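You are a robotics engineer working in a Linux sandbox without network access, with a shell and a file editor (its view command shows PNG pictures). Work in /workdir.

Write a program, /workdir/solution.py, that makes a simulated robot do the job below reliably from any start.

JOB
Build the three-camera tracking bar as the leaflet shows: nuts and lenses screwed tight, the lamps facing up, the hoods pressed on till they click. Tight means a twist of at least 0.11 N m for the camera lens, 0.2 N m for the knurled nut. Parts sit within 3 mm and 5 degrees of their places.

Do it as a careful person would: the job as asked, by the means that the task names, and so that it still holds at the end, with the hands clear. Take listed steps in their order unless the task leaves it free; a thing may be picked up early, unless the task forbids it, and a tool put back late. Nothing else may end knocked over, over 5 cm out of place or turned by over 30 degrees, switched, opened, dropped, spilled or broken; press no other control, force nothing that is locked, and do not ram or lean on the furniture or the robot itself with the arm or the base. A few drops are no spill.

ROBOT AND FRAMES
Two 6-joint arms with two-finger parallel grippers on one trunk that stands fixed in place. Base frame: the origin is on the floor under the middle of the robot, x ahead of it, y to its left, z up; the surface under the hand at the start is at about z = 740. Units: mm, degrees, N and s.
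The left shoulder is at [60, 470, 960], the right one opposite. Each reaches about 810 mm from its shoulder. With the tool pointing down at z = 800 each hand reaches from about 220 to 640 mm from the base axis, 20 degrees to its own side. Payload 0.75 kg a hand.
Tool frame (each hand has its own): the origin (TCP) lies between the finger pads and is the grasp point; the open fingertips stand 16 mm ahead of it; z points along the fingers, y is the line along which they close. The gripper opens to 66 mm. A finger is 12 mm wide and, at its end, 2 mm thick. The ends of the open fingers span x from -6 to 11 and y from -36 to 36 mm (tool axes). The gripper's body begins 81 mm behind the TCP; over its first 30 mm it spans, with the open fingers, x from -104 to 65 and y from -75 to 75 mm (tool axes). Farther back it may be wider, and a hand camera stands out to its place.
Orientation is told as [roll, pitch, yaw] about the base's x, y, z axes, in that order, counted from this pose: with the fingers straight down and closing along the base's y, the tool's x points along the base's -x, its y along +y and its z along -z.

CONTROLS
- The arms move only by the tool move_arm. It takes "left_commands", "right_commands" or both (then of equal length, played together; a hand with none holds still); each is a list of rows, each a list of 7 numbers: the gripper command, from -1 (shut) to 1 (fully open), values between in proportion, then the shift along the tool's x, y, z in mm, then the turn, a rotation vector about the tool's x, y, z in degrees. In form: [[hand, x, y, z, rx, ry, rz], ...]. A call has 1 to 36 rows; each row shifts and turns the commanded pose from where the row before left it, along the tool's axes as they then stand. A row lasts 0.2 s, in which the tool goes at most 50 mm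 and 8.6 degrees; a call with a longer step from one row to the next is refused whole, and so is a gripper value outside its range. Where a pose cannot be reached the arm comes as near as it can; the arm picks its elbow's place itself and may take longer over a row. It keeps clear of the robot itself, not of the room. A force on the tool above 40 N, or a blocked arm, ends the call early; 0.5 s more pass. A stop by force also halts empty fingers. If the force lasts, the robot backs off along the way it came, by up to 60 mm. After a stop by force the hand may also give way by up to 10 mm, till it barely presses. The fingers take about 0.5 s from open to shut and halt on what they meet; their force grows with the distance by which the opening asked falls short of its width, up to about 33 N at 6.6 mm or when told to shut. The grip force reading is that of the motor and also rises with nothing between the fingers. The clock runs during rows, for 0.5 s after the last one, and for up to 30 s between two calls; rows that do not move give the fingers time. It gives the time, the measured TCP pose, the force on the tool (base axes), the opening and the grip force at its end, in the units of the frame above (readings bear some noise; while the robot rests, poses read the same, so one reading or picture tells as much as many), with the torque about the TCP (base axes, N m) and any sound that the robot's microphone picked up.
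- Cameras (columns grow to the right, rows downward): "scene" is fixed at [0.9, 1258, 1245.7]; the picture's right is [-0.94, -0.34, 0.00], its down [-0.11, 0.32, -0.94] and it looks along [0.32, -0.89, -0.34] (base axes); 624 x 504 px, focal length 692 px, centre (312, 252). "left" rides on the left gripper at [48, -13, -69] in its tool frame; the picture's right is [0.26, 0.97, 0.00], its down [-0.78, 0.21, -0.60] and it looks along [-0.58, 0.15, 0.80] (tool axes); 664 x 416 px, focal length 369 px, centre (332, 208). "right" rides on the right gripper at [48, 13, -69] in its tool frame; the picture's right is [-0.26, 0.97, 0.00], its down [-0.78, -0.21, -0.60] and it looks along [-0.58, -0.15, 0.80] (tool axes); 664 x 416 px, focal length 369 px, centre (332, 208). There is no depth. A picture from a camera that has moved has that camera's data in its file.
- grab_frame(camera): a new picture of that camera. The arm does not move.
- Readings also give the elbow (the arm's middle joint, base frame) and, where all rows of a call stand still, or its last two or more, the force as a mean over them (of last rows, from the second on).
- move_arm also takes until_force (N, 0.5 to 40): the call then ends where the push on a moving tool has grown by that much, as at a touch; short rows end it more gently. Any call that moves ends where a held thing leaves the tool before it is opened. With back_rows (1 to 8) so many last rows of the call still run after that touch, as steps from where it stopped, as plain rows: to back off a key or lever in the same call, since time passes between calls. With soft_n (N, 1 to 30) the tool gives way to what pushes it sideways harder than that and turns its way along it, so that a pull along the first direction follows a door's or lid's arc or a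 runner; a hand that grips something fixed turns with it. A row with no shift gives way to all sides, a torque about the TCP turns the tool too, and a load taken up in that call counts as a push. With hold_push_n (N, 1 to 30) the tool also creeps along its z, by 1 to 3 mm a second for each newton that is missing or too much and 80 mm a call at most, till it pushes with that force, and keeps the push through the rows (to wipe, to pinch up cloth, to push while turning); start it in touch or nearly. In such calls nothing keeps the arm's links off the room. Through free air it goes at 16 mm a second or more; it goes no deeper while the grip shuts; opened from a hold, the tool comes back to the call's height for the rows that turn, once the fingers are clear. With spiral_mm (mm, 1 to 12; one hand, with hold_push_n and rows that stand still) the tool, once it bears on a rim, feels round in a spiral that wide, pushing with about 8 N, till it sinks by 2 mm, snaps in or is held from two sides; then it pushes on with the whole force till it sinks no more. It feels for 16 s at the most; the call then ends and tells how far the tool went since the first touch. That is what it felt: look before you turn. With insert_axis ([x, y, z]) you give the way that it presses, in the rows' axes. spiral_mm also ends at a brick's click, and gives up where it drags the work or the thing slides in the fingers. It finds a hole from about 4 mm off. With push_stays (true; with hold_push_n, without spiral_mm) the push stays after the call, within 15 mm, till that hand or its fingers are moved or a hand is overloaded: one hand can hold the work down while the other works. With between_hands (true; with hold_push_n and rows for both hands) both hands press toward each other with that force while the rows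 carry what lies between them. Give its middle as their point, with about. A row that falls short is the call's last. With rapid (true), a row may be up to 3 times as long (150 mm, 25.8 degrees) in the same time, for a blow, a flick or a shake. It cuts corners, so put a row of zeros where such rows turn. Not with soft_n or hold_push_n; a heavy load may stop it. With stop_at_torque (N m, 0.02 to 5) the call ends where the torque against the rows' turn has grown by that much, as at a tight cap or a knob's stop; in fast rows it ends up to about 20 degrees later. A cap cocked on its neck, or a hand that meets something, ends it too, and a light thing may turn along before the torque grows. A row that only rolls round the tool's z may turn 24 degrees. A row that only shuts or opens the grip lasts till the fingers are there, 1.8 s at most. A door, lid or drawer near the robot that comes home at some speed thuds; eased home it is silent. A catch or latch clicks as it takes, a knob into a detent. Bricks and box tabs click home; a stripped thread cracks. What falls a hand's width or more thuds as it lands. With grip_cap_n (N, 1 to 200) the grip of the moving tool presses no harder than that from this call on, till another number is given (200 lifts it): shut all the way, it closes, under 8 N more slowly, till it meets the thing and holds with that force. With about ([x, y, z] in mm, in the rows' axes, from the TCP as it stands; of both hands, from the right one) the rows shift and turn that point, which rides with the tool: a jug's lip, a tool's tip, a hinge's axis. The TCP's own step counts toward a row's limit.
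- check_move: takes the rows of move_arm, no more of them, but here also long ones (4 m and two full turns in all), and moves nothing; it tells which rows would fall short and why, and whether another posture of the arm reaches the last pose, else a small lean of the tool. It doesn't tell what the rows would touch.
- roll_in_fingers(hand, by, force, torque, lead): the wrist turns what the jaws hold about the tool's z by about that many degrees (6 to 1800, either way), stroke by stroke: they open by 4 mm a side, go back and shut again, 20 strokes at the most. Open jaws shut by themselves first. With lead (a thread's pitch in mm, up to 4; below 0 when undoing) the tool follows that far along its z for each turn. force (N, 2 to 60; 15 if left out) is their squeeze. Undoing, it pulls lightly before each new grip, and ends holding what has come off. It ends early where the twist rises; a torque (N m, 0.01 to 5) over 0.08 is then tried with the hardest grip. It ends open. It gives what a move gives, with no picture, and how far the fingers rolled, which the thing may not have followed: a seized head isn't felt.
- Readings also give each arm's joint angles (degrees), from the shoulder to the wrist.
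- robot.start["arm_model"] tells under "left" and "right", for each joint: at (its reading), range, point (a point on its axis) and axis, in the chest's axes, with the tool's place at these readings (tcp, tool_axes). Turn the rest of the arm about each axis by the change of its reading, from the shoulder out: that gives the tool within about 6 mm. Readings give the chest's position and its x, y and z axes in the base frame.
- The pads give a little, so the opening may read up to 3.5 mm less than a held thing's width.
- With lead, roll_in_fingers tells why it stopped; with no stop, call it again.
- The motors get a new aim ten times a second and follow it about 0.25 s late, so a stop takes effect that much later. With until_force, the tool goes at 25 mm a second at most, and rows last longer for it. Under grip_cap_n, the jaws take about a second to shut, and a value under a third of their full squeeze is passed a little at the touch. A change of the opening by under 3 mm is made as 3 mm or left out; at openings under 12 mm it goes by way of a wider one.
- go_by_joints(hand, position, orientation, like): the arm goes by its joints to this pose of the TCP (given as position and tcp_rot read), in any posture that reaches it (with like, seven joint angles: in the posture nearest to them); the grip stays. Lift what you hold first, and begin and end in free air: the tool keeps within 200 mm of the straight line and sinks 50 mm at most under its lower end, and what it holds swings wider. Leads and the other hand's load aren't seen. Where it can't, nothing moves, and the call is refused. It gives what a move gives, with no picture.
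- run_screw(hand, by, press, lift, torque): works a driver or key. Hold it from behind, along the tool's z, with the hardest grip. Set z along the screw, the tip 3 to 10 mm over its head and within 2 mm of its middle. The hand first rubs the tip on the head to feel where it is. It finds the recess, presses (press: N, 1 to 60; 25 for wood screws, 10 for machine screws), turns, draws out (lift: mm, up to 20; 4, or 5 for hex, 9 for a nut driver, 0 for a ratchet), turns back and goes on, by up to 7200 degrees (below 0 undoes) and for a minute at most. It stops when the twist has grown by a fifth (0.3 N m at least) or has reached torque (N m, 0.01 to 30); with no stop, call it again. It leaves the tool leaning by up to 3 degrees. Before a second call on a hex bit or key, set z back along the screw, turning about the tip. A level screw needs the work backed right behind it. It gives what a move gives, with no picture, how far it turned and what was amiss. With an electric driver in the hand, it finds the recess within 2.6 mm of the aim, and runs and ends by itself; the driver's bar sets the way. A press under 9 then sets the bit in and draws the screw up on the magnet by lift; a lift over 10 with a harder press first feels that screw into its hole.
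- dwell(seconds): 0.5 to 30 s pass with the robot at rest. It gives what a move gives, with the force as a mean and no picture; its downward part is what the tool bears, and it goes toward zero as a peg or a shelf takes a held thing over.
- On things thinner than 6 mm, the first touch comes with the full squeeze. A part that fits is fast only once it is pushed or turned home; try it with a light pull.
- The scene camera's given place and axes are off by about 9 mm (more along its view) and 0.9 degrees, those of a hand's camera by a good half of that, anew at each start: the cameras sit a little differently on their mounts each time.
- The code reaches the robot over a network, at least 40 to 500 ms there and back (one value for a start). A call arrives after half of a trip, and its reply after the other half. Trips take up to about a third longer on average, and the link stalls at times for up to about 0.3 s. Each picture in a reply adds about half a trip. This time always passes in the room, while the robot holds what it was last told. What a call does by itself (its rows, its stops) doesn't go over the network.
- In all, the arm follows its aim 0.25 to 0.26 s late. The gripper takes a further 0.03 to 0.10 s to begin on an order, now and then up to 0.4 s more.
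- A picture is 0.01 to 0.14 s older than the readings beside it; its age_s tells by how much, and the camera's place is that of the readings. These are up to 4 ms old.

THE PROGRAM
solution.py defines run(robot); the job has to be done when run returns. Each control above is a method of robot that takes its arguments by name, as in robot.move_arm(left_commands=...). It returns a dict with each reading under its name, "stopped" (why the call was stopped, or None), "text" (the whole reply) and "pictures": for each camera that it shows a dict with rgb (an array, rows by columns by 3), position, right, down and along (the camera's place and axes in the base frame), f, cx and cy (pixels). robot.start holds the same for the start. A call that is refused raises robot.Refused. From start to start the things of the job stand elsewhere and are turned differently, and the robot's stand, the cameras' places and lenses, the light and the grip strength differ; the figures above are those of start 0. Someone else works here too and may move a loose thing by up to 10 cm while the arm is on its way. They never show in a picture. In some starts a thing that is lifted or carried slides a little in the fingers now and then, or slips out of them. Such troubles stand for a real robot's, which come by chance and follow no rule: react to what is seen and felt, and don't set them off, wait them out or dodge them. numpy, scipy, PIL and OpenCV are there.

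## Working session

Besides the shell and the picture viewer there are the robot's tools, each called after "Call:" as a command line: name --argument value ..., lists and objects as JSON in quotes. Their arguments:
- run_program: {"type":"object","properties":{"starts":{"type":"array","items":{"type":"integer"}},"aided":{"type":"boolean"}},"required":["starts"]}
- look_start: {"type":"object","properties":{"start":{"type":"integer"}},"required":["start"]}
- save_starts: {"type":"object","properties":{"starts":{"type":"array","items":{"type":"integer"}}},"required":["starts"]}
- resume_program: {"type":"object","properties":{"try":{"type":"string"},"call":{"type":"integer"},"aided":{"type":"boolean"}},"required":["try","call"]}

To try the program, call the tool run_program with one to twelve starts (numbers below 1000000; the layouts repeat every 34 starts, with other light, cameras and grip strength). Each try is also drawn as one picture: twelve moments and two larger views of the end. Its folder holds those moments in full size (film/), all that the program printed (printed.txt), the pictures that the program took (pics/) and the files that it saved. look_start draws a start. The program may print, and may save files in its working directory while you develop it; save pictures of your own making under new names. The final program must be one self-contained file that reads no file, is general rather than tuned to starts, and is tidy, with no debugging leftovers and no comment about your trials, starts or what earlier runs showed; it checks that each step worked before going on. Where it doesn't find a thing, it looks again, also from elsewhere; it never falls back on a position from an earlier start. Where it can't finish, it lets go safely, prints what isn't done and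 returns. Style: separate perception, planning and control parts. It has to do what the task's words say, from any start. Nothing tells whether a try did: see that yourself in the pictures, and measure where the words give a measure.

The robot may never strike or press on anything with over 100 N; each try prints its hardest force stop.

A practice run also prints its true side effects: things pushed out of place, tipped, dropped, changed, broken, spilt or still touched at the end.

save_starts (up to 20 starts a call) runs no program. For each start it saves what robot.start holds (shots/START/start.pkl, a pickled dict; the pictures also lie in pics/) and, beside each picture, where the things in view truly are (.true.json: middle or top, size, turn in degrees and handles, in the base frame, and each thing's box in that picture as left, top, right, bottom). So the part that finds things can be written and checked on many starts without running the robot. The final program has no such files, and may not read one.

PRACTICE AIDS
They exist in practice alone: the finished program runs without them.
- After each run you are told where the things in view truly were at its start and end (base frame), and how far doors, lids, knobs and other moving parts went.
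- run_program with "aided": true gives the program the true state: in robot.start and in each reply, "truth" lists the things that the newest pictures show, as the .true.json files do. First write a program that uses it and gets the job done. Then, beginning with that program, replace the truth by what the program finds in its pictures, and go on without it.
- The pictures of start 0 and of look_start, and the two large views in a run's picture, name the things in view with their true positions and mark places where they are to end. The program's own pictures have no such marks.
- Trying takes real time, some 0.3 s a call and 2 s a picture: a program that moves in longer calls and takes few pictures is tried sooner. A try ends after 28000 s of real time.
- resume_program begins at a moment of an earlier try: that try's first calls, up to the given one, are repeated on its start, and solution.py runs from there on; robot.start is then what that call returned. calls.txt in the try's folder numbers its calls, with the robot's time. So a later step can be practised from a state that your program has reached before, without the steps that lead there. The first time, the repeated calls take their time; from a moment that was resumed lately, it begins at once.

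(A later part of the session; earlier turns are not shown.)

```bash
cd /workdir && cat src/g_plan.py
```

```text
from f_world import *
# ======================================================================================
# Planning: the leaflet's steps
# ======================================================================================


class Slot:
    """The place of one part on the bar.

    Heights are those of the part's foot over the chassis's: at approach it is clear of everything, at
    entry it meets its counterpart, at landing (or up to slack higher) it rests under a light push, and
    at seat it is home.
    A part that has to be screwed or pressed home is gripped for it with the TCP at the height grip.
    A threaded one runs freely for so many turns, and then needs that twist.
    """

    def __init__(self, kind, x, approach, entry, landing, seat, slack=2.8, grip=None, turns=0.0, twist=0.0):
        self.kind, self.x, self.grip, self.turns, self.twist = kind, x, grip, turns, twist
        self.approach, self.entry, self.landing, self.seat, self.slack = approach, entry, landing, seat, slack
        self.turned = 0.0            # how many turns a part has been screwed on

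    def pose(self, bar, height=0.0):
        return bar.pose @ shift(self.x, 0, height)

    def tool(self, bar, held, rotation, height):
        """The tool's pose, turned about as given, that has the held part over the slot at this height."""
        goal, period = self.pose(bar, height), self.kind.period
        part = goal[:3, :3].T @ rotation @ held[:3, :3]
        part = turn_between(part[:, 2], Z) @ part
        if period:
            part = turn_about(Z, round(heading(part[:, 0]) / period) * period)
        return goal @ frame(part) @ inverse(held)

    def height_of(self, bar, part):
        return (inverse(self.pose(bar)) @ part.pose)[2, 3]

    def holds(self, bar, part):
        """Whether the part has gone in as far as a push takes it."""
        pose, period = inverse(self.pose(bar)) @ part.pose, self.kind.period
        askew = max(angle_between(pose[:3, 2], Z), abs(wrap(heading(pose[:3, 0]), period)) if period else 0)
        aside, high = np.linalg.norm(pose[:2, 3]), pose[2, 3] - self.landing
        if part.kind is not self.kind:
            return False
        if self.turned:
            return aside < 25 and askew < 20
        return aside < 2.8 and askew < (1.2 if part.kind.long else 5) and high < self.slack


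def leaflet():
    """The slots of each step, in the order of building."""
    return [[Slot(CAMERA, x, 40, 19.7, 11, 11) for x in STATIONS],
            [Slot(COVER, 0, 78, 30, 11, 11)],
            [Slot(NUT, x, 80, 60, 51, 44, slack=4.5, grip=67.5, turns=6.0, twist=0.2) for x in STUDS],
            [Slot(LENS, x, 68, 48, 44, 41, grip=69, turns=2.9, twist=0.11) for x in STATIONS],
            [Slot(RING, x, 95, 75, 45.5, 44, slack=3.5) for x in STATIONS],
            [Slot(HOOD, x, 92, 54, 46, 44, grip=75) for x in STATIONS]]


# ======================================================================================
# Planning: grasps, places, routes and views
# ======================================================================================

FULL_OPENING = 66.0
PAD_MIDDLE = 3.5                     # along the tool's x
MAX_STRETCH = 585.0                  # of the arm, from shoulder to wrist
BACK, BACK_SLOPE = 690.0, 0.4        # the leaflet and its carton stand behind this, leaning back
TRUNK = Box((364, 1400), 0, 820)     # the robot keeps its hands out of this
STAND_OFF = 45.0                     # how far the hand stays back to look at a thing
FRONT = 362.0                        # from here on, if not before, the table bears a part
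UPRIGHT_SPAN = 581.0                 # how far from the shoulder the hand can stand upright over the bar
LEANS = (0, 10, 20, 30, 40, 50)
RIGHTING_LEANS = (-40, -30, -20, 0, 20, 45)

# What the long things are dragged by: measures for the fingers, and the pose at the +x end.
POCKET = Kind("pocket", 0, None, None, 41.7, 19.7, 12.5, period=180), frame(turn_about(Z, 90), (160, 0, 0))
WEB = Kind("web", 0, None, None, 30.5, 42, 24, period=180), frame(turn_about(Z, 90), (190, 0, 0))
COVER_END = Kind("cover end", 0, None, None, 57.8, 44, 24, period=180), shift(x=190)


def finger_spheres(opening):
    """Spheres (x, y, z, radius) in the tool frame that stand for the fingers."""
    tips, roots = FINGER_HULLS[0].reshape(2, 4, 3)
    rings = [tips + part * (roots - tips) for part in (0, 0.1, 0.2, 0.35, 0.5, 0.7, 1)]
    points = np.vstack(rings + [(ring + np.roll(ring, 1, 0))[1::2] / 2 for ring in rings] + [FINGER_HULLS[1]])
    points = np.vstack([(points + opening / 2 * Y) * (1, side, 1) for side in (-1, 1)])
    return np.c_[points, np.zeros(len(points))]


def hand_spheres(arm, opening):
    body = itertools.product(np.linspace(-96, 57, 9), np.linspace(-67, 67, 8), (-89, -125), (12,))
    camera = np.r_[carry(arm.calibration.mount, -8 * Z), 20]
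    return np.vstack([finger_spheres(opening), list(body), camera, (0, 0, -170, 60), (0, 0, -230, 60)])


def part_spheres(part, held):
    points = part.shape.points[::2]
    return np.c_[carry(held, points), np.zeros(len(points))]


def view_pose(arm, target, distance, yaw, lean):
    """The tool's pose from which the hand camera sees the target between the fingers."""
    rotation = hand_axes(yaw, lean)
    way = rotation @ unit((-0.33, 0.08 * arm.sign, 0.94))
    return frame(rotation, target - distance * way - rotation @ arm.calibration.mount[:3, 3])


def rest_pose(arm):
    return frame(hand_axes(0), (330, 450 * arm.sign, 930))


def bearing(arm, place):
    return heading(place - arm.chain.shoulder)


def span(arm, places):
    return np.linalg.norm(places[..., :2] - arm.chain.shoulder[:2], axis=-1)


def strain(arm, tool):
    """A cost for poses near the end of the arm's reach, or with the wrist turned far round."""
    away = abs(wrap(heading(tool[:3, 1]) - 90 - bearing(arm, tool[:3, 3])))
    return 0.5 * max(0.0, arm.chain.stretch(tool) - 555) + 0.05 * away


class Grasp:
    """A way to take a thing by a handle (a small part is its own). held is the thing's pose in the tool frame.

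    With twist, the fingers meet it askew by that angle, which is good enough for dragging it.
    """

    def __init__(self, arm, thing, handle, yaw, lean, twist=0.0):
        self.arm, self.thing, self.lean, self.twist, self.width = arm, thing, lean, twist, handle.kind.width
        self.opening = FULL_OPENING if twist else min(FULL_OPENING, self.width + 15)
        rotation, kind = hand_axes(yaw + twist, lean), handle.kind
        height, self.tip = kind.height, kind.tip
        if handle.lying or handle.askew:
            height = 2 * (handle.middle[2] - kind.shape.lowest(handle.levelled()))
            self.tip = max(3.5, height / 2 - 10)
        position = handle.middle - rotation @ (PAD_MIDDLE, 0, 17.2 - min(9, (height - self.tip) / 2))
        position[2] = handle.middle[2] - height / 2 + self.tip - (FINGER_HULLS[0][:2] @ rotation.T)[:, 2].min()
        self.origin, self.planned = thing.at(thing.levelled()), frame(rotation, position)
        self.held = inverse(self.planned) @ self.origin.pose
        self.cost = 0.6 * abs(lean) + 2 * abs(twist) + strain(arm, self.planned)

    def tool(self):
        """The tool's pose for the thing as last seen."""
        return self.thing.levelled() @ inverse(self.held)

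    def held_from(self, tool):
        """The thing's pose in the tool frame once the fingers have closed on it at this pose."""
        return shift(y=(inverse(self.tool()) @ tool)[1, 3]) @ inverse(tool) @ self.thing.levelled()


class Move:
    """A grasp, and the tool's pose at the end: the thing is carried there, perhaps into a slot, or dragged."""

    def __init__(self, grasp, tool, slot=None, drags=False):
        self.grasp, self.tool, self.slot, self.drags = grasp, tool, slot, drags


def resting_tool(part, held, rotation, spot):
    """The tool's pose, turned as given, that has the held part over the spot, and it or the fingers on the table."""
    pose = frame(rotation) @ held
    lowest = min(part.shape.lowest(pose), (FINGER_HULLS[0][:2] @ rotation[2]).min() - 1.5)
    return frame(rotation, (*(spot - part.at(pose).middle)[:2], TABLE - lowest))


class Planner:
    """Chooses how to take things, where to put them, and the ways between. It moves nothing."""

    def __init__(self, world, arms):
        self.world, self.arms = world, arms
        self.views, self.failed, self.used_spots = [], [], []

    # Room and reach

    @property
    def front(self):
        return min(FRONT, self.world.nearest_x)

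    def room(self, tool, spheres, but=None, back=BACK):
        """The least gap between the spheres and everything around. Finger tips may come near the table."""
        points, radii = carry(tool, spheres[:, :3]), spheres[:, 3]
        heights, back = points[:, 2] - TABLE, max(back, tool[0, 3] + 35)
        gaps = [heights + 8 * (radii == 0), (back + BACK_SLOPE * heights - points[:, 0]) * 0.93, TRUNK.distance(points)]
        gaps += [thing.distance(points) for thing in self.world.things
                 if (but is None or thing is not but.original) and thing.distance(tool[None, :3, 3])[0] < 260]
        return (np.min(gaps, axis=0) - radii).min()

    def possible(self, arm, tool, spheres, but=None, margin=4.0):
        before = tool @ shift(z=-STAND_OFF)
        return (arm.chain.stretch(tool) <= MAX_STRETCH and arm.chain.stretch(before) <= MAX_STRETCH + 10
                and self.room(tool, spheres, but) >= margin and all(arm.posture(pose) is not None for pose in (tool, before)))

    def lifted(self, arm, tool, spheres, height):
        """The pose above this one that has all spheres that high, drawn in if the arm is too short for it."""
        lowest = (carry(tool, spheres[:, :3])[:, 2] - spheres[:, 3]).min()
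        tool = moved(tool, max(0.0, TABLE + height - lowest) * Z)
        return moved(tool, -max(0.0, arm.chain.stretch(tool) - MAX_STRETCH - 10) * level(bearing(arm, tool[:3, 3])))

    def route(self, arm, goal, joints, spheres, but=None):
        """The lowest free way to a goal, as postures: over the start, perhaps a detour, and over the goal."""
        options, back = [], max(arm.pose[0, 3], goal[0, 3]) + 35
        for detour in ([], [arm.posture(rest_pose(arm))]):
            for height in (100, 130) if self.world.missing() else (50, 75, 100, 130):
                postures = [arm.joints_for(self.lifted(arm, arm.pose, spheres, height), arm.joints), *detour,
                            arm.joints_for(self.lifted(arm, goal, spheres, height), joints)]
                room = np.inf
                for a, b in zip(postures, postures[1:]):
                    weighted = np.abs(b - a) @ (600, 600, 400, 250, 250, 130)
                    for posture in np.linspace(a, b, 2 + int(weighted / 25)):
                        tool = arm.calibration.tool(posture)
                        lowest = carry(tool, spheres[:, :3])[:, 2].min() - TABLE
                        room = min(room, lowest, self.room(tool, spheres, but, max(BACK, back)))
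                if room > 17:
                    return postures
                options.append((room, postures))
        return max(options, key=lambda option: option[0])[1]

    # Grasps

    def grasps(self, part, leans=LEANS, twists=(0,), arms=None, facing=None):
        """The best free grasp for each arm and lean, cheapest first; with facing, of those that face about that way."""
        if part.kind.period:
            across = part.pose[:3, 1:2].T if part.kind.long else part.pose[:3, :2].T
            yaws = [heading(axis) + side for axis in across if abs(axis[2]) < 0.6 for side in (-90, 90)]
        elif part.lying or part.askew:
            yaws = heading(part.pose[:3, 2]) + np.array([0, 180])
        else:
            yaws, twists = range(0, 360, 15), (0,)
        found = []
        for arm, lean in itertools.product(arms or self.arms, leans):
            if span(arm, part.middle) < MAX_STRETCH + 10 + WRIST_TO_TCP * np.sin(np.radians(abs(lean))):
                found += self.first_free([Grasp(arm, part, part, yaw, lean, twist) for twist in twists
                                          for yaw in yaws if facing is None or abs(wrap(yaw - facing)) < 60])
        return sorted(found, key=lambda grasp: grasp.cost)

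    def doubt(self, grasp):
        """A cost for grasps like those that have failed lately."""
        return 30 * sum(old.arm is grasp.arm and old.thing.kind is grasp.thing.kind
                        and np.abs(step_of(inverse(old.planned) @ grasp.planned) / np.repeat([60, 0.16], 3)).max() < 1
                        for old in self.failed)

    def first_free(self, grasps):
        for grasp in grasps:
            grasp.cost += self.doubt(grasp)
        for margin in (9.0, 4.0, 1.5):
            for grasp in sorted(grasps, key=lambda grasp: grasp.cost):
                if self.possible(grasp.arm, grasp.planned, hand_spheres(grasp.arm, grasp.opening), grasp.thing, margin):
                    grasp.cost += 3 * (9 - margin)
                    return [grasp]
        return []

    # Moves of one part

    def fitting(self, part, slot):
        """Takes an upright part straight to its slot."""
        bar = self.world.bar
        if not part.upright:
            return None
        for grasp in self.grasps(part, (20, 30) if part.kind.long else LEANS[:3]):
            arm, spheres = grasp.arm, hand_spheres(grasp.arm, grasp.opening)
            yaws = [-90 * arm.sign] if part.kind.long else range(-180, 180, part.kind.period or 15)
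            tools = [slot.tool(bar, grasp.held, hand_axes(yaw, grasp.lean), slot.landing) for yaw in yaws]
            for tool in sorted(tools, key=lambda tool: strain(arm, tool) + 0.1 * abs(wrap(heading(tool[:3, 1]) - 90))):
                if (self.possible(arm, tool, spheres[spheres[:, 2] < 8], part, 3.0)
                        and arm.chain.stretch(moved(tool, (slot.approach - slot.landing) * Z)) < MAX_STRETCH + 10):
                    return Move(grasp, tool, slot)
        return None

    def righting_ways(self, part):
        """To stand a part up, the hand leans one way to take it and the other way to set it down.

        What is left of the tilt falls away on the table. A part that is upside down is first laid on its side.
        """
        wanted, spare, ways = 90 if part.tilt > 110 else part.tilt, (0 if part.tilt > 110 else part.tilt / 6), []
        for before, after in () if part.upright else itertools.permutations(RIGHTING_LEANS, 2):
            miss = abs(wanted - spare - abs(after - before))
            facing = heading(part.pose[:3, 2]) + 180 * (before > after) if part.askew or part.lying else None
            for grasp in self.grasps(part, (before,), facing=facing) if miss < 12 else ():
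                grasp.cost += 2.0 * miss - 0.6 * abs(before) + 20 * (before > 30)
                ways.append((grasp, after))
        return ways

    def moving(self, part, server, **wishes):
        """Sets a part down elsewhere: upright if that can be done, else resting as it does now."""
        return (self.best_move(part, self.righting_ways(part), server, **wishes)
                or self.best_move(part, [(grasp, grasp.lean) for grasp in self.grasps(part)], server, **wishes)
                or self.pulling(part))

    def pulling(self, part):
        """Drags a part that can't be taken squarely a little way toward the arm."""
        for grasp in self.grasps(part, twists=(-40, -28, -15, 15, 28, 40, 90)):
            for length, away in itertools.product((60, 40, 25), (0, 30, -30, 60, -60)):
                goal = moved(grasp.origin.pose, -length * level(bearing(grasp.arm, part.middle) + away))
                if self.can_drag(grasp, goal) and all(self.is_free(twin, 6) for twin in self.sweep(part, goal)[1:]):
                    return Move(grasp, goal @ inverse(grasp.held), drags=True)
        return None

    def best_move(self, part, ways, server, then=None, keep_off=(), aside=False):
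        """The cheapest of the ways (a grasp and the lean at the end) to a free spot that suits the arm server.

        then tells whether the part would stand well there; aside prefers spots away from the middle.
        """
        spots = np.array([(x, y, TABLE + 8) for x in np.arange(self.front, 620, 15)
                          for y in range(-460, 461, 20)])
        others = [thing for thing in self.world.things if thing is not part.original] + list(keep_off)
        gaps = np.min([thing.distance(spots) for thing in others], axis=0) - part.radius
        reach = span(server, spots)
        ways_gone = np.linalg.norm(spots - part.middle, axis=1)
        costs = (1.2 * np.maximum(0, 45 - gaps) + 0.6 * np.maximum(0, reach - 550) + 0.3 * np.maximum(0, 330 - reach)
                 + 0.04 * ways_gone + 0.4 * np.maximum(0, self.front + 50 - spots[:, 0])
                 + 0.3 * aside * np.maximum(0, 320 - np.abs(spots[:, 1]))
                 + 25 * sum(np.linalg.norm((spots - used)[:, :2], axis=1) < 45 for used in self.used_spots[:-1]))
        options = []
        for grasp, lean in ways:
            near = span(grasp.arm, spots) < MAX_STRETCH - 5 + WRIST_TO_TCP * np.sin(np.radians(abs(lean)))
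            cost = costs + grasp.cost + 0.4 * np.maximum(0, span(grasp.arm, spots) - 3.3 * abs(lean) - 555)
            options += [(cost[i], grasp, lean, spots[i]) for i in np.flatnonzero(near & (gaps > 8) & (ways_gone > 60 * aside))]
        fallback = None
        for _, grasp, lean, spot in sorted(options, key=lambda option: option[0])[:120]:
            for tool in itertools.islice(self.set_downs(grasp, lean, spot), 2 if part.upright else 9):
                result = part.at(part.at(tool @ grasp.held).settled())
                if (then is None or then(result)) if result.upright else self.righting_ways(result):
                    return Move(grasp, tool)
                if fallback is None and (result.tilt < part.tilt - 30 or np.linalg.norm(spot - part.middle) > 60):
                    fallback = Move(grasp, tool)
        return fallback

    def set_downs(self, grasp, lean, spot):
        arm, spheres = grasp.arm, hand_spheres(grasp.arm, grasp.opening)
        tools = [resting_tool(grasp.thing, grasp.held, hand_axes(yaw, lean), spot) for yaw in range(0, 360, 20)]
        for tool in sorted(tools, key=lambda tool: strain(arm, tool)):
            if self.possible(arm, tool, spheres, grasp.thing, 8.0):
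                yield tool

    def stowing(self, grasp, held):
        """The tool's pose that puts a held part back down, as near as may be to where it came from."""
        part, origin = grasp.thing, grasp.origin
        spots = origin.middle + np.array([(x, y, 0) for x in range(-120, 121, 20) for y in range(-200, 201, 20)])
        spheres = hand_spheres(grasp.arm, grasp.opening)
        for spot in sorted(spots, key=lambda spot: np.linalg.norm(spot - origin.middle)):
            tool = resting_tool(part, held, origin.pose[:3, :3] @ grasp.held[:3, :3].T, spot)
            if (spot[0] > self.front - 5 and self.is_free(part.at(tool @ held), 12)
                    and self.possible(grasp.arm, tool, spheres, part)):
                return tool
        return origin.pose @ inverse(held)

    def is_free(self, part, margin):
        points = carry(part.pose, part.shape.points)
        return all(thing.distance(points).min() > margin for thing in self.world.things if thing is not part.original)

    def server(self, slot):
        """The arm that can stand upright over a slot."""
        return min(self.arms, key=lambda arm: span(arm, slot.pose(self.world.bar)[:3, 3]))

    def fetching(self, slots):
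        """The next move toward filling one of the slots, the hardest first."""
        parts = self.world.loose(slots[0].kind)
        if parts[0].kind is COVER:
            return self.fitting(parts[0], slots[0]) or self.dragging(parts[0], self.cover_goal(parts[0], slots[0]))
        slot = max(slots, key=lambda slot: abs(slot.x) / 100 + min(span(self.server(slot), part.middle) for part in parts))
        parts.sort(key=lambda part: span(self.server(slot), part.middle))
        for part in parts:
            move = self.fitting(part, slot)
            if move:
                return move
        for part in parts:
            move = self.moving(part, self.server(slot), then=lambda result: self.fitting(result, slot))
            if move:
                return move
        return self.clearing(self.neighbours(parts[0]), parts[:1]) or self.making_room(parts[0])

    def making_room(self, part):
        """Drags the bar away from a part that lies too close to it."""
        bar = self.world.bar
        end, side, _ = np.sign(carry(inverse(bar.pose), part.middle))
        goal = bar.pose @ frame(turn_about(Z, -3 * side * end), -35 * side * Y)
        return self.dragging(bar, goal) if bar.distance(part.middle[None]) < 50 else None

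    def neighbours(self, thing):
        gaps = {part: thing.distance(part.middle[None])[0] for part in self.world.parts
                if not part.kind.long and part is not thing}
        return [part for part in sorted(gaps, key=gaps.get) if gaps[part] < 120]

    def clearing(self, parts, keep_off):
        """A move that takes one of these parts away from those things."""
        for part in parts:
            move = self.moving(part, self.arms[0 if part.middle[1] > 0 else 1], keep_off=keep_off, aside=True)
            if move:
                return move
        return None

    # Dragging the long things

    def sweep(self, thing, goal):
        """The thing at poses along its straight way to the goal."""
        count = 2 + int(np.linalg.norm(goal[:3, 3] - thing.pose[:3, 3]) / 25)
        return [thing.at(between(thing.pose, goal, part)) for part in np.linspace(0, 1, count)]

    def in_the_way(self, thing, goal):
        sweep, found = self.sweep(thing, goal), []
        for part in self.world.parts:
            gaps = [twin.distance(np.r_[part.middle[:2], TABLE + 8][None])[0] - part.radius for twin in sweep]
            if not part.kind.long and min(gaps) < min(14, gaps[0] - 1):
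                found.append(part)
        return found

    def bar_goal(self):
        """Where the bar has to go, or None if it may stay.

        One arm or the other must stand upright over each slot, and parts pass from arm to arm in front of it.
        """
        def suits(pose, spare):
            places = carry(pose, np.outer(STATIONS + STUDS, X))
            return (np.min([span(arm, places) for arm in self.arms], axis=0).max() < UPRIGHT_SPAN - spare
                    and pose[0, 3] > self.front + 65 + spare and abs(pose[0, 0]) < 0.15)

        bar = self.world.bar
        if suits(bar.pose, 0):
            return None
        goals = [on_table(x, y, 90 * np.sign(bar.pose[1, 0])) for x in range(377, 440, 10) for y in (-120, -40, 40, 120)]
        return min((goal for goal in goals if suits(goal, 8)), key=lambda goal: self.effort(bar, goal))

    def effort(self, thing, goal):
        return np.linalg.norm(goal[:3, 3] - thing.pose[:3, 3]) + 150 * len(self.in_the_way(thing, goal))

    def cover_goal(self, cover, slot):
        """The nearest place behind the bar from which the cover can be fitted."""
        goals = [on_table(self.world.bar.pose[0, 3] + x, y, 90 * np.sign(cover.pose[1, 0]))
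                 for x in range(90, 171, 20) for y in range(-240, 241, 20)]
        goals = [goal for goal in goals if min(span(arm, goal[:3, 3]) for arm in self.arms) < MAX_STRETCH + 50]
        goals.sort(key=lambda goal: self.effort(cover, goal))
        return next((goal for goal in goals if self.fitting(cover.at(goal), slot)), goals[0])

    def can_drag(self, grasp, goal):
        spheres = hand_spheres(grasp.arm, grasp.opening)
        return all(self.possible(grasp.arm, twin.pose @ inverse(grasp.held), spheres, grasp.thing)
                   for twin in self.sweep(grasp.thing, goal))

    def dragging(self, thing, goal):
        """Clears the way of a long thing, or if it is clear, drags it all or half of the way.

        It swings round as it is dragged, so it is taken by the end that has farther to go.
        """
        blockers = self.in_the_way(thing, goal)
        kind, offset = WEB if thing.kind is COVER else COVER_END if self.world.fitted_count(COVER) else POCKET
        grasps = []
        for end, arm, facing, lean in itertools.product((0, 180), self.arms, (0, 180), LEANS):
            handle, there = (pose @ frame(turn_about(Z, end)) @ offset for pose in (thing.levelled(), goal))
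            grasps.append(Grasp(arm, thing, Thing(kind, handle), heading(handle[:3, 0]) + facing, lean))
            grasps[-1].cost += self.doubt(grasps[-1]) - 3 * np.linalg.norm((there - handle)[:2, 3])
        for share in () if blockers else (1.0, 0.5):
            end = between(thing.pose, moved(goal, (thing.pose[2, 3] - TABLE) * Z), share)
            for grasp in sorted(grasps, key=lambda grasp: grasp.cost):
                if self.can_drag(grasp, end):
                    return Move(grasp, end @ inverse(grasp.held), drags=True)
        return self.clearing(blockers or self.neighbours(thing), self.sweep(thing, goal))

    # Views

    def calibration_view(self, arm, middle, number):
        """One of a few unlike views of the chassis, leaning out as far as it takes to reach it."""
        aside, distance, yaw, lean = ((60, 380, -10, 5), (90, 230, -45, 0), (130, 200, 15, 0), (110, 300, -20, -15),
                                      (40, 400, -50, 30))[number]
        for extra in range(0, 45, 3):
            tool = view_pose(arm, middle + arm.sign * (aside + extra) * Y, distance, arm.sign * yaw, lean + extra)
            if self.possible(arm, tool, hand_spheres(arm, FULL_OPENING), margin=20):
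                return tool
        return None

    def watching_view(self, arm):
        """A view of the arm's own half of the bar, out of the way of the other hand over its middle."""
        target = self.world.bar.pose[:3, 3] + (0, 90 * arm.sign, 35)
        for yaw, lean in itertools.product((40, 25, 55), (20, 30, 10)):
            tool = view_pose(arm, target, 230, -arm.sign * yaw, lean)
            if self.possible(arm, tool, hand_spheres(arm, FULL_OPENING), margin=15):
                break
        return tool

    def list_views(self, arm, picture):
        """Lists where this arm can look from and which cells it then sees, given one of its pictures."""
        for x, y, away, lean in itertools.product((320, 430, 540, 660), (-30, 120, 270, 410, 540), (-30, 30), (-15, 5, 25)):
            target = np.array([x, arm.sign * y, TABLE + 10])
            tool = view_pose(arm, target, 300, bearing(arm, target) + away, lean)
            if tool[0, 3] < 560 and arm.chain.stretch(tool) < MAX_STRETCH and arm.posture(tool) is not None:
                self.views.append((arm, tool, self.world.in_view(picture, tool @ arm.calibration.mount)))

    def best_view(self, weights):
        """The arm and pose that show most of the cells that weigh most. A view just taken counts less."""
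        def worth(view):
            arm, tool, cells = view
            way = np.linalg.norm(tool[:3, 3] - arm.pose[:3, 3])
            return weights[cells].sum() * (0.3 if way < 30 else 1 / (1 + way / 2000))
        return max((view for view in self.views if not view[0].load), key=worth)[:2]
```

```bash
cd /workdir && cat src/f_world.py src/d_parts.py
```

```text
from e_finding import *
import copy
# ======================================================================================
# Perception: what is where on the table
# ======================================================================================


class Thing:
    """A part, or the bar as built so far, where it was last seen; fresh if in the newest picture."""

    def __init__(self, kind, pose, seen_from=np.inf):
        self.kind, self.shape, self.pose, self.seen_from = kind, kind.shape, pose, seen_from
        self.original, self.fresh = self, True

    @property
    def middle(self):
        return carry(self.pose, self.kind.height / 2 * Z)

    @property
    def tilt(self):
        return angle_between(self.pose[:3, 2], Z)

    @property
    def lying(self):
        return 45 < self.tilt < 135

    @property
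    def radius(self):
        """Of the patch of table that it covers."""
        return np.hypot(self.kind.width, self.kind.height if self.lying else self.kind.width * (self.kind.period > 0)) / 2

    @property
    def fall(self):
        """The turn that would lay it flat on the side that is nearest to facing down."""
        down = -self.pose[2, :3]
        side = (1, 1, 0) if self.lying and not self.kind.period else np.abs(down) == np.abs(down).max()
        return turn_between(self.pose[:3, :3] @ (down * side), -Z)

    @property
    def askew(self):
        """Whether it is propped up, not flat on a side."""
        return angle_between(self.fall[:, 2], Z) > 9

    @property
    def upright(self):
        return self.tilt < 45 and not self.askew

    def levelled(self):
        """Its pose, turned about its middle to rest flat, unless it is askew."""
        if self.askew:
            return self.pose
        return frame(self.fall @ self.pose[:3, :3], self.middle) @ shift(z=-self.kind.height / 2)

    def settled(self):
        """The pose that it falls into when it is let go on the table."""
        return self.kind.resting(self.middle, self.fall @ self.pose[:3, :3])

    def distance(self, points):
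        return self.shape.distance(carry(inverse(self.pose), points))

    def at(self, pose):
        """The same thing, imagined at another pose."""
        twin = copy.copy(self)
        twin.pose = pose
        return twin


class World:
    """The bar, the loose parts and how well each bit of the table has been searched."""

    CELLS = np.array([(x, y, TABLE + 15) for x in range(260, 780, 20) for y in range(-620, 621, 20)])

    def __init__(self):
        self.bar = Thing(CHASSIS, None)
        self.bar.shape = chassis_shape()
        self.parts, self.fitted, self.open_slots = [], [], []
        self.unsearched = np.ones(len(self.CELLS))
        self.nearest_x = np.inf
        self.disturbed = set()       # the kinds of which a part has been lost, and may rest in any way

    @property
    def things(self):
        return ([] if self.bar.pose is None else [self.bar]) + self.parts

    def loose(self, kind):
        return [part for part in self.parts if part.kind is kind]

    def fitted_count(self, kind):
        return sum(slot.kind is kind for slot in self.fitted)

    def missing(self):
        """The kinds of which not all parts are accounted for."""
        return [CHASSIS] * (self.bar.pose is None) + [kind for kind in (COVER, *SMALL_KINDS)
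                                                      if len(self.loose(kind)) + self.fitted_count(kind) < kind.count]

    def fit(self, part, slot):
        """The part now belongs to the bar."""
        self.parts.remove(part)
        self.open_slots.remove(slot)
        self.fitted.append(slot)
        self.bar.shape.include(part.shape, np.array([slot.x, 0, slot.seat]))

    def lose(self, thing):
        """The thing is not where it was; it is likeliest to be found near there."""
        self.unsearched = np.maximum(self.unsearched, 0.05 + 3 * np.exp(
            -(np.linalg.norm(self.CELLS[:, :2] - thing.middle[:2], axis=1) / 130) ** 2))
        if thing is self.bar:
            thing.pose = None
        else:
            self.parts.remove(thing.original)
            self.disturbed.add(thing.kind)

    def place(self, thing, pose, held=None):
        """Notes a thing's new pose. What rests on the bar goes along with it."""
        for part in self.parts if thing is self.bar else ():
            if part is not held and part.shape.lowest(part.pose) > TABLE + 7 and thing.distance(part.middle[None]) < 25:
                part.pose = pose @ inverse(thing.pose) @ part.pose
        thing.pose = pose

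    def in_front(self, picture, thing):
        """The shapes and poses of the things that may hide this one."""
        line = np.linspace(thing.middle, picture.pose[:3, 3], 20)
        return [(other.shape, other.pose) for other in self.things
                if other is not thing and (thing.kind.long or other.distance(line).min() < 40)]

    def notice(self, picture, held=None):
        """Takes in a picture: checks the things that it should show, and looks for others."""
        wanted = picture.free.copy()
        for thing in self.things:
            if thing is held or self.confirm(picture, thing, held):
                wanted &= ~outline(picture, thing.shape, thing.pose, 4)
        hiders = [(thing.shape, thing.pose) for thing in self.things]
        if self.bar.pose is None:
            colour, height = (slate, 35) if self.fitted_count(COVER) else (red, 12)
            fit = find_long(picture, self.bar.shape, colour, height, wanted, hiders)
            if fit:
                self.bar.pose, self.bar.seen_from, self.bar.fresh = fit.pose, fit.distance, True
                wanted &= ~outline(picture, self.bar.shape, fit.pose, 4)
        for kind in (COVER, *SMALL_KINDS):
            if self.fitted_count(kind) == kind.count:
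                continue
            hiders = [(thing.shape, thing.pose) for thing in self.things if thing.kind.long or thing is held]
            fits = ([find_long(picture, kind.shape, slate, 22, wanted, hiders)] if kind is COVER
                    else find_small(picture, kind, wanted, hiders))
            for fit in filter(None, fits):
                self.add(Thing(kind, fit.pose, fit.distance), held)
                wanted &= ~outline(picture, kind.shape, fit.pose, 4)
        self.search_slots(picture)
        for kind in SMALL_KINDS:
            if kind in self.disturbed and kind in self.missing() and self.bar.pose is not None:
                self.search_widely(picture, kind, wanted, held)
        self.unsearched[self.in_view(picture, picture.pose)] *= 0.2

    def add(self, new, held):
        for old in list(self.parts):
            overlap = np.linalg.norm(old.middle - new.middle) < (old.kind.width + new.kind.width) / 2.5
            if old is not held and (overlap or old.kind is new.kind is COVER):
                self.parts.remove(old)
        self.parts.append(new)
        self.nearest_x = min(self.nearest_x, new.middle[0])

    def search_slots(self, picture):
        """Looks for missing parts in the slots that are being filled."""
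        for slot in self.open_slots if self.bar.pose is not None else ():
            for height in {slot.landing, slot.seat}:
                part = Thing(slot.kind, slot.pose(self.bar, height))
                if slot.kind in self.missing() and not any(slot.holds(self.bar, other) for other in self.parts):
                    fit = self.measure(picture, part)
                    if fit and fit.support > 0.8 and self.colour_share(picture, part.at(fit.pose)) > 0.25:
                        self.add(Thing(slot.kind, fit.pose, fit.distance), None)

    def search_widely(self, picture, kind, wanted, held):
        """Looks for a lost part that has tumbled, or has come to rest on the bar."""
        bar, hiders = self.bar, [(thing.shape, thing.pose) for thing in self.things]
        mask = kind.colour(picture) & picture.free & ~(slate(picture) & (kind is LENS))
        for part in self.parts + [Thing(slot.kind, slot.pose(bar, slot.seat)) for slot in self.fitted]:
            if part.kind.colour is kind.colour:
                mask &= ~outline(picture, part.shape, part.pose, 3)
        mask, found = grown(~grown(~mask, 2), 2), []
        for floor in TABLE + np.array([0, 46, 64] if self.fitted_count(COVER) else [0, 15, 32]):
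            for pixel, place, patch in patches(picture, kind, mask, floor):
                if floor == TABLE or bar.distance(place[None]) < kind.width:
                    found += [fit for fit in tumbled_fits(picture, kind, pixel, floor, hiders)
                              if fit.support > 0.8 and fit.share > 0.5 and self.could_be(Thing(kind, fit.pose))
                              and stands_out(picture, kind, fit, patch, wanted)]
        if found:
            fit = max(found, key=lambda fit: merit(picture, kind, fit))
            self.add(Thing(kind, fit.pose, fit.distance), held)

    def could_be(self, part):
        """Whether a part could rest at its pose: on the table or on a long thing, and not inside that."""
        points, height = carry(part.pose, part.shape.points), part.shape.lowest(part.pose) - TABLE
        depth = max((thing.shape.depth(carry(inverse(thing.pose), points)).max()
                     for thing in self.things if thing.kind.long), default=-np.inf)
        return height > -7 and depth < 5 and (height < 7 or depth > -7)

    def measure(self, picture, thing):
        """The best fit of a thing near where it is thought to be, or None if that isn't in view."""
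        kind, guess, hiders, back = thing.kind, thing.levelled(), self.in_front(picture, thing), inverse(picture.pose)
        edges = Edges(picture, thing.shape, back @ guess, [(shape, back @ pose) for shape, pose in hiders])
        distance = thing.distance(picture.pose[None, :3, 3])
        if (len(edges.points) < 25 if kind.long else edges.share < 0.45) or distance > 480:
            return None
        if thing is self.bar:
            guess[2, 3] = TABLE
        guesses = [(guess, 0), (guess, 12)]
        if kind.long:
            guesses += [(guess @ shift(x=x), 0) for x in (-5, 5)]
        elif kind is not HOOD and (180 in kind.tilts or kind in self.disturbed):
            guesses += [(kind.flipped(guess), slide) for slide in (0, 12)]

        def likelihood(fit):
            twin = thing.at(fit.pose)
            return (merit(picture, kind, fit) * (1 - 0.006 * np.linalg.norm(twin.middle - thing.middle))
                    * (0.96 if angle_between(fit.pose[:3, 2], guess[:3, 2]) > 20 else 1) * (0.95 if twin.askew else 1))

        tilt = 6 if thing.askew else 0.4
        fits = [sight(picture, thing.shape, guess, spread((4, 4, 2), (tilt, tilt, 1.5 if kind.long else 6)),
                      slide=slide, hidden_by=hiders) for guess, slide in guesses]
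        if kind in self.disturbed - {COVER} and distance < 170 and 0.4 < max(fit.support for fit in fits) < 0.8:
            others = tumbled_fits(picture, kind, picture.pixels_of(thing.middle), thing.shape.lowest(guess), hiders)
            fits += [fit for fit in others if fit.support > 0.85 and self.could_be(thing.at(fit.pose))]
        best = max(fit.support for fit in fits)
        return max((fit for fit in fits if fit.support > best - 0.16), key=likelihood)

    def colour_share(self, picture, thing):
        """How much of the thing's place in the picture has its colour; all of it, if too little is in view."""
        pixels = outline(picture, thing.shape, thing.pose) & picture.free
        for other in self.things:
            if other is not thing.original and other.distance(np.linspace(thing.middle + 20 * Z, picture.pose[:3, 3], 20)).min() < 10:
                pixels &= ~outline(picture, other.shape, other.pose, 3)
        return thing.kind.colour(picture)[pixels].mean() if pixels.sum() > 100 else 1.0

    def confirm(self, picture, thing, held=None):
        """Measures a thing anew if it is in view. False if the picture doesn't bear its pose out."""
        fit, thing.fresh = self.measure(picture, thing), False
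        if fit is None:
            return True
        slid = thing.kind is COVER and sum(fit.ends) < 0.25 * len(fit.ends) - 4
        if fit.support > GOOD_SUPPORT and not slid:
            if fit.distance < max(250, thing.seen_from):
                self.place(thing, fit.pose, held)
                thing.seen_from, thing.fresh = fit.distance, True
            return True
        if slid or (fit.support < 0.45 and fit.count > 100 if thing.kind.long else self.colour_share(picture, thing) < 0.12):
            self.lose(thing)
        return False

    def in_view(self, picture, camera):
        """Which cells a picture like this one shows well, taken with the camera at that pose."""
        seen = carry(inverse(camera), self.CELLS)
        distance, pixels = np.linalg.norm(seen, axis=1), picture.pixels(seen).clip(-99, 9999)
        shown = (distance < 470) & (camera[2, 3] - TABLE > 0.55 * distance)
        for step in ((20, 0), (-20, 0), (0, 20), (0, -20)):
            shown &= picture.usable(pixels + step)
        return shown
from c_vision import *
# ======================================================================================
# Perception: the parts' looks and measures (mm; a part's origin is the middle of its foot)
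# ======================================================================================

STATIONS = (-160.0, 0.0, 160.0)          # pockets, along the chassis
STUDS = (-80.0, 80.0)
BOARDS = (-116.0, -44.0, 44.0, 116.0)    # green circuit boards


def chassis_shape():
    shape = Shape((RED, 1))
    shape.solid(Box((420.6, 68.6), 3.3, 11))
    shape.solid(Box((420.6, 68.6), 3.3, 15.3), Box((411, 58.8), -1, 99))
    shape.rectangle((420.6, 68.6), 15.3, slope=-1, gap=4)
    shape.rectangle((420.6, 68.6), 3.3, slope=1, gap=4)
    for x in STATIONS:
        shape.solid(Box(41.7, 11, 18.1, (x, 0)), Box(34.2, -1, 99, (x, 0)))
        shape.solid(Box(41.7, 11, 19.7, (x, 0)), Box(37.3, -1, 99, (x, 0)))
        shape.rectangle(41.7, 19.7, (RED, -1), (x, 0), outline=None)
        shape.rectangle(34.2, 18.1, (RED, 1), (x, 0))
    for x in BOARDS:
        shape.rectangle((32.1, 24.3), 11.6, (GREEN, 1), (x, 0))
    for x in STUDS:
        shape.solid(Cylinder(14, 11, 40.5, (x, 0)))
        shape.solid(Cylinder(8, 11, 59, (x, 0)))
        shape.barrel(8, 46, 58, (LIGHT, 1, FAINT), (x, 0), outline=None)
    return shape


def cover_shape():
    shape, opening = Shape((GLASS, 1), play=0.7), (LIGHT, 1, FAINT)
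    shape.solid(Box((410, 57.9), 0, 32.8), *[Cylinder(31.8, -1, 99, (x, 0)) for x in STATIONS])
    shape.rectangle((410, 57.9), 32.8, (ANY, 1, FAINT), slope=-1, gap=4)
    shape.rectangle((410, 57.9), 0, slope=1, gap=4)
    shape.uprights((410, 57.9), 0, 32.8)
    for x in STATIONS:
        shape.solid(Cylinder(46.3, 32.8, 35.4, (x, 0)), Cylinder(44.4, 0, 99, (x, 0)))
        shape.circle(31.8, 32.8, opening, (x, 0), outline=opening, half=NEAR)
        shape.circle(31.8, 29.8, opening, (x, 0), outline=opening, half=FAR)
        shape.circle(46.3, 32.8, (LIGHT, -1, FAINT), (x, 0), half=NEAR)
        shape.circle(44.4, 35.4, (LIGHT, -1, FAINT), (x, 0), outline=None, half=FAR)
    return shape


def camera_shape():
    shape = Shape((ANY, 1))
    shape.solid(Box(33.6, 0, 28.2))
    shape.solid(Box(31.6, 0, 29.4))
    shape.solid(Cylinder(19.8, 0, 35.8))
    shape.rectangle(33.6, 28.2, (ANY, 1), corner=3, slope=-1)
    shape.rectangle(33.6, 0.2, corner=3, slope=1)
    shape.circle(12.9, 37, (GLASS, 1))
    shape.circle(19.8, 35.8, (ANY, 1), count=24, half=FAR)
    return shape


def nut_shape():
    shape = Shape((ANY, 1))
    shape.solid(Cylinder(27, 5.8, 15.6))
    shape.circle(27, 15.6, (ANY, 1), slope=-1)
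    shape.circle(27, 5.8, slope=1)
    shape.circle(8.4, 16, (LIGHT, -1), count=20)
    shape.barrel(27, 6.8, 14.6, count=5)
    shape.solid(Cylinder(18, 0, 5.8))
    shape.circle(18, 0, (ANY, 1, FAINT), slope=1, outline=(ANY, 1, FAINT), count=28)
    shape.circle(8.4, 0, (LIGHT, -1), count=20)
    return shape


def lens_shape():
    shape, foot = Shape((BLACK, 1)), (BLACK, 1, FAINT)
    shape.solid(Cylinder(27.2, 0.4, 33.9))
    shape.circle(27.2, 0.4, slope=1, outline=foot)
    shape.circle(26.4, 33.9, slope=-1)
    shape.barrel(27.2, 1, 12.7, outline=foot)
    shape.barrel(28.3, 17, 31)
    shape.circle(27.7, 13.9, (LIGHT, 1), slope=100, outline=None)
    shape.circle(27.7, 15.5, (LIGHT, 1), slope=-100, outline=None)
    shape.circle(20.9, 34.3, (BLUE, 1))
    return shape


def tube_shape(cue, outer, inner, height):
    shape = Shape((cue, 1))
    shape.solid(Cylinder(outer, 0, height), Cylinder(inner, -1, 99))
    shape.circle(outer, height, slope=-1, count=60)
    shape.circle(outer + 0.3, 0, slope=1, count=60)
    shape.barrel(outer, 0, height)
    shape.circle(inner, height, (cue, 1, FAINT), count=48, hole=True)
    shape.circle(inner + 0.8, 0, slope=1, count=48, hole=True)
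    return shape


def fingers_shape(opening):
    """The finger tips' outline in the tool frame."""
    shape = Shape((LIGHT, -1))
    for side in (-1, 1):
        far, near = (np.array([x, side * opening / 2, 17.2]) for x in (-0.8, 9.1))
        outer = near + side * 2.17 * Y
        shape.line(far + 0.7 * X, near - 0.7 * X, (0, side, -1), (LIGHT, -1), gap=0.7)
        shape.line(far - Z / 2, far + 40 * np.array([-0.362, side * 0.1, -1]), (1, side, 0), (LIGHT, -1), gap=1.5)
        shape.line(outer - Z / 2, outer + 30 * np.array([0.195, side * 0.428, -1]), (-1, -side * 0.2, -0.3),
                   (LIGHT, -1), gap=1.5)
    return shape


FINGER_HULLS = (np.array([(-0.8, 0, 17.2), (9.1, 0, 17.2), (9.1, 2.2, 17.2), (-0.8, 2.2, 17.2),
                          (-22.5, 6, -43), (20.8, 4, -43), (20.8, 28, -43), (-22.5, 28, -43)]),
                np.array([(x, y, z) for x, z in ((20, -36), (28.5, -47), (28.5, -60), (-20, -60), (-20, -36))
                          for y in (5, 32)]))
HAND_HULL = np.array(list(itertools.product((-104, 75), (-75, 75), (-55, -300))))


def finger_hulls(tool, opening):
    return [carry(tool, (hull + opening / 2 * Y) * (1, side, 1)) for side in (-1, 1) for hull in FINGER_HULLS]


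def red(picture):
    return picture.tints[RED] > 0.12


def green(picture):
    return grown(picture.tints[GREEN] > 0.045, 1)


def slate(picture):
    return (picture.tints[BLUE] > 0.045) & (picture.light < 0.55)


def black(picture):
    return (picture.light < 0.42) & (np.abs(picture.tints).max(0) < 0.07)


def silver(picture):
    return (cv2.GaussianBlur(picture.tints[BLUE], (0, 0), 1) > 0.018) & (picture.light > 0.45)


def bare(picture):
    return (cv2.GaussianBlur(picture.tints[BLUE], (0, 0), 1) < 0.014) & (np.abs(picture.tints).max(0) < 0.05)


class Kind:
    """A kind of part.

    width is what the fingers close on, with their tips at the height tip over its foot. It looks the
    same after a turn by period (0: it is round). It is first sought resting with one of the tilts.
    """

    def __init__(self, name, count, shape, colour, width, height, tip, period=0, tilts=(0,)):
        self.name, self.count, self.shape, self.colour = name, count, shape, colour
        self.width, self.height, self.tip, self.period, self.tilts = width, height, tip, period, tilts
        self.long = period == 180

    def resting(self, place, rotation, floor=TABLE):
        """The pose of such a part, turned like this, that touches the floor with its middle over this place."""
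        pose = frame(rotation) @ shift(z=-self.height / 2)
        return moved(pose, (*place[:2], floor - self.shape.lowest(pose)))

    def flipped(self, pose):
        """A pose with top and foot exchanged."""
        return pose @ frame(turn_about(Y, 180), self.height * Z)

    def attitudes(self, tilts):
        """Rotations that sample the ways in which it can have these tilts."""
        return [turn_about(Z, yaw) @ turn_about(Y, tilt) for tilt in tilts
                for yaw in (range(0, 360, 45) if tilt % 180 else range(0, max(self.period, 1), 30))]


CHASSIS = Kind("chassis", 1, chassis_shape(), red, 68.6, 15, 12.5, period=180)
COVER = Kind("cover", 1, cover_shape(), slate, 57.8, 33, 11, period=180)
CAMERA = Kind("camera", 3, camera_shape(), silver, 33.6, 37, 14, period=90)
NUT = Kind("nut", 2, nut_shape(), silver, 26.5, 16, 3)
LENS = Kind("lens", 3, lens_shape(), black, 27.2, 34, 15, tilts=(0, 90, 180))
RING = Kind("lamp ring", 3, tube_shape(GREEN, 42.6, 29.5, 10.1), green, 42.6, 10.1, 3, tilts=(0, 180))
HOOD = Kind("hood", 3, tube_shape(RED, 54.6, 47.2, 34.8), red, 54.6, 34.8, 14)
SMALL_KINDS = (HOOD, RING, LENS, CAMERA, NUT)
```

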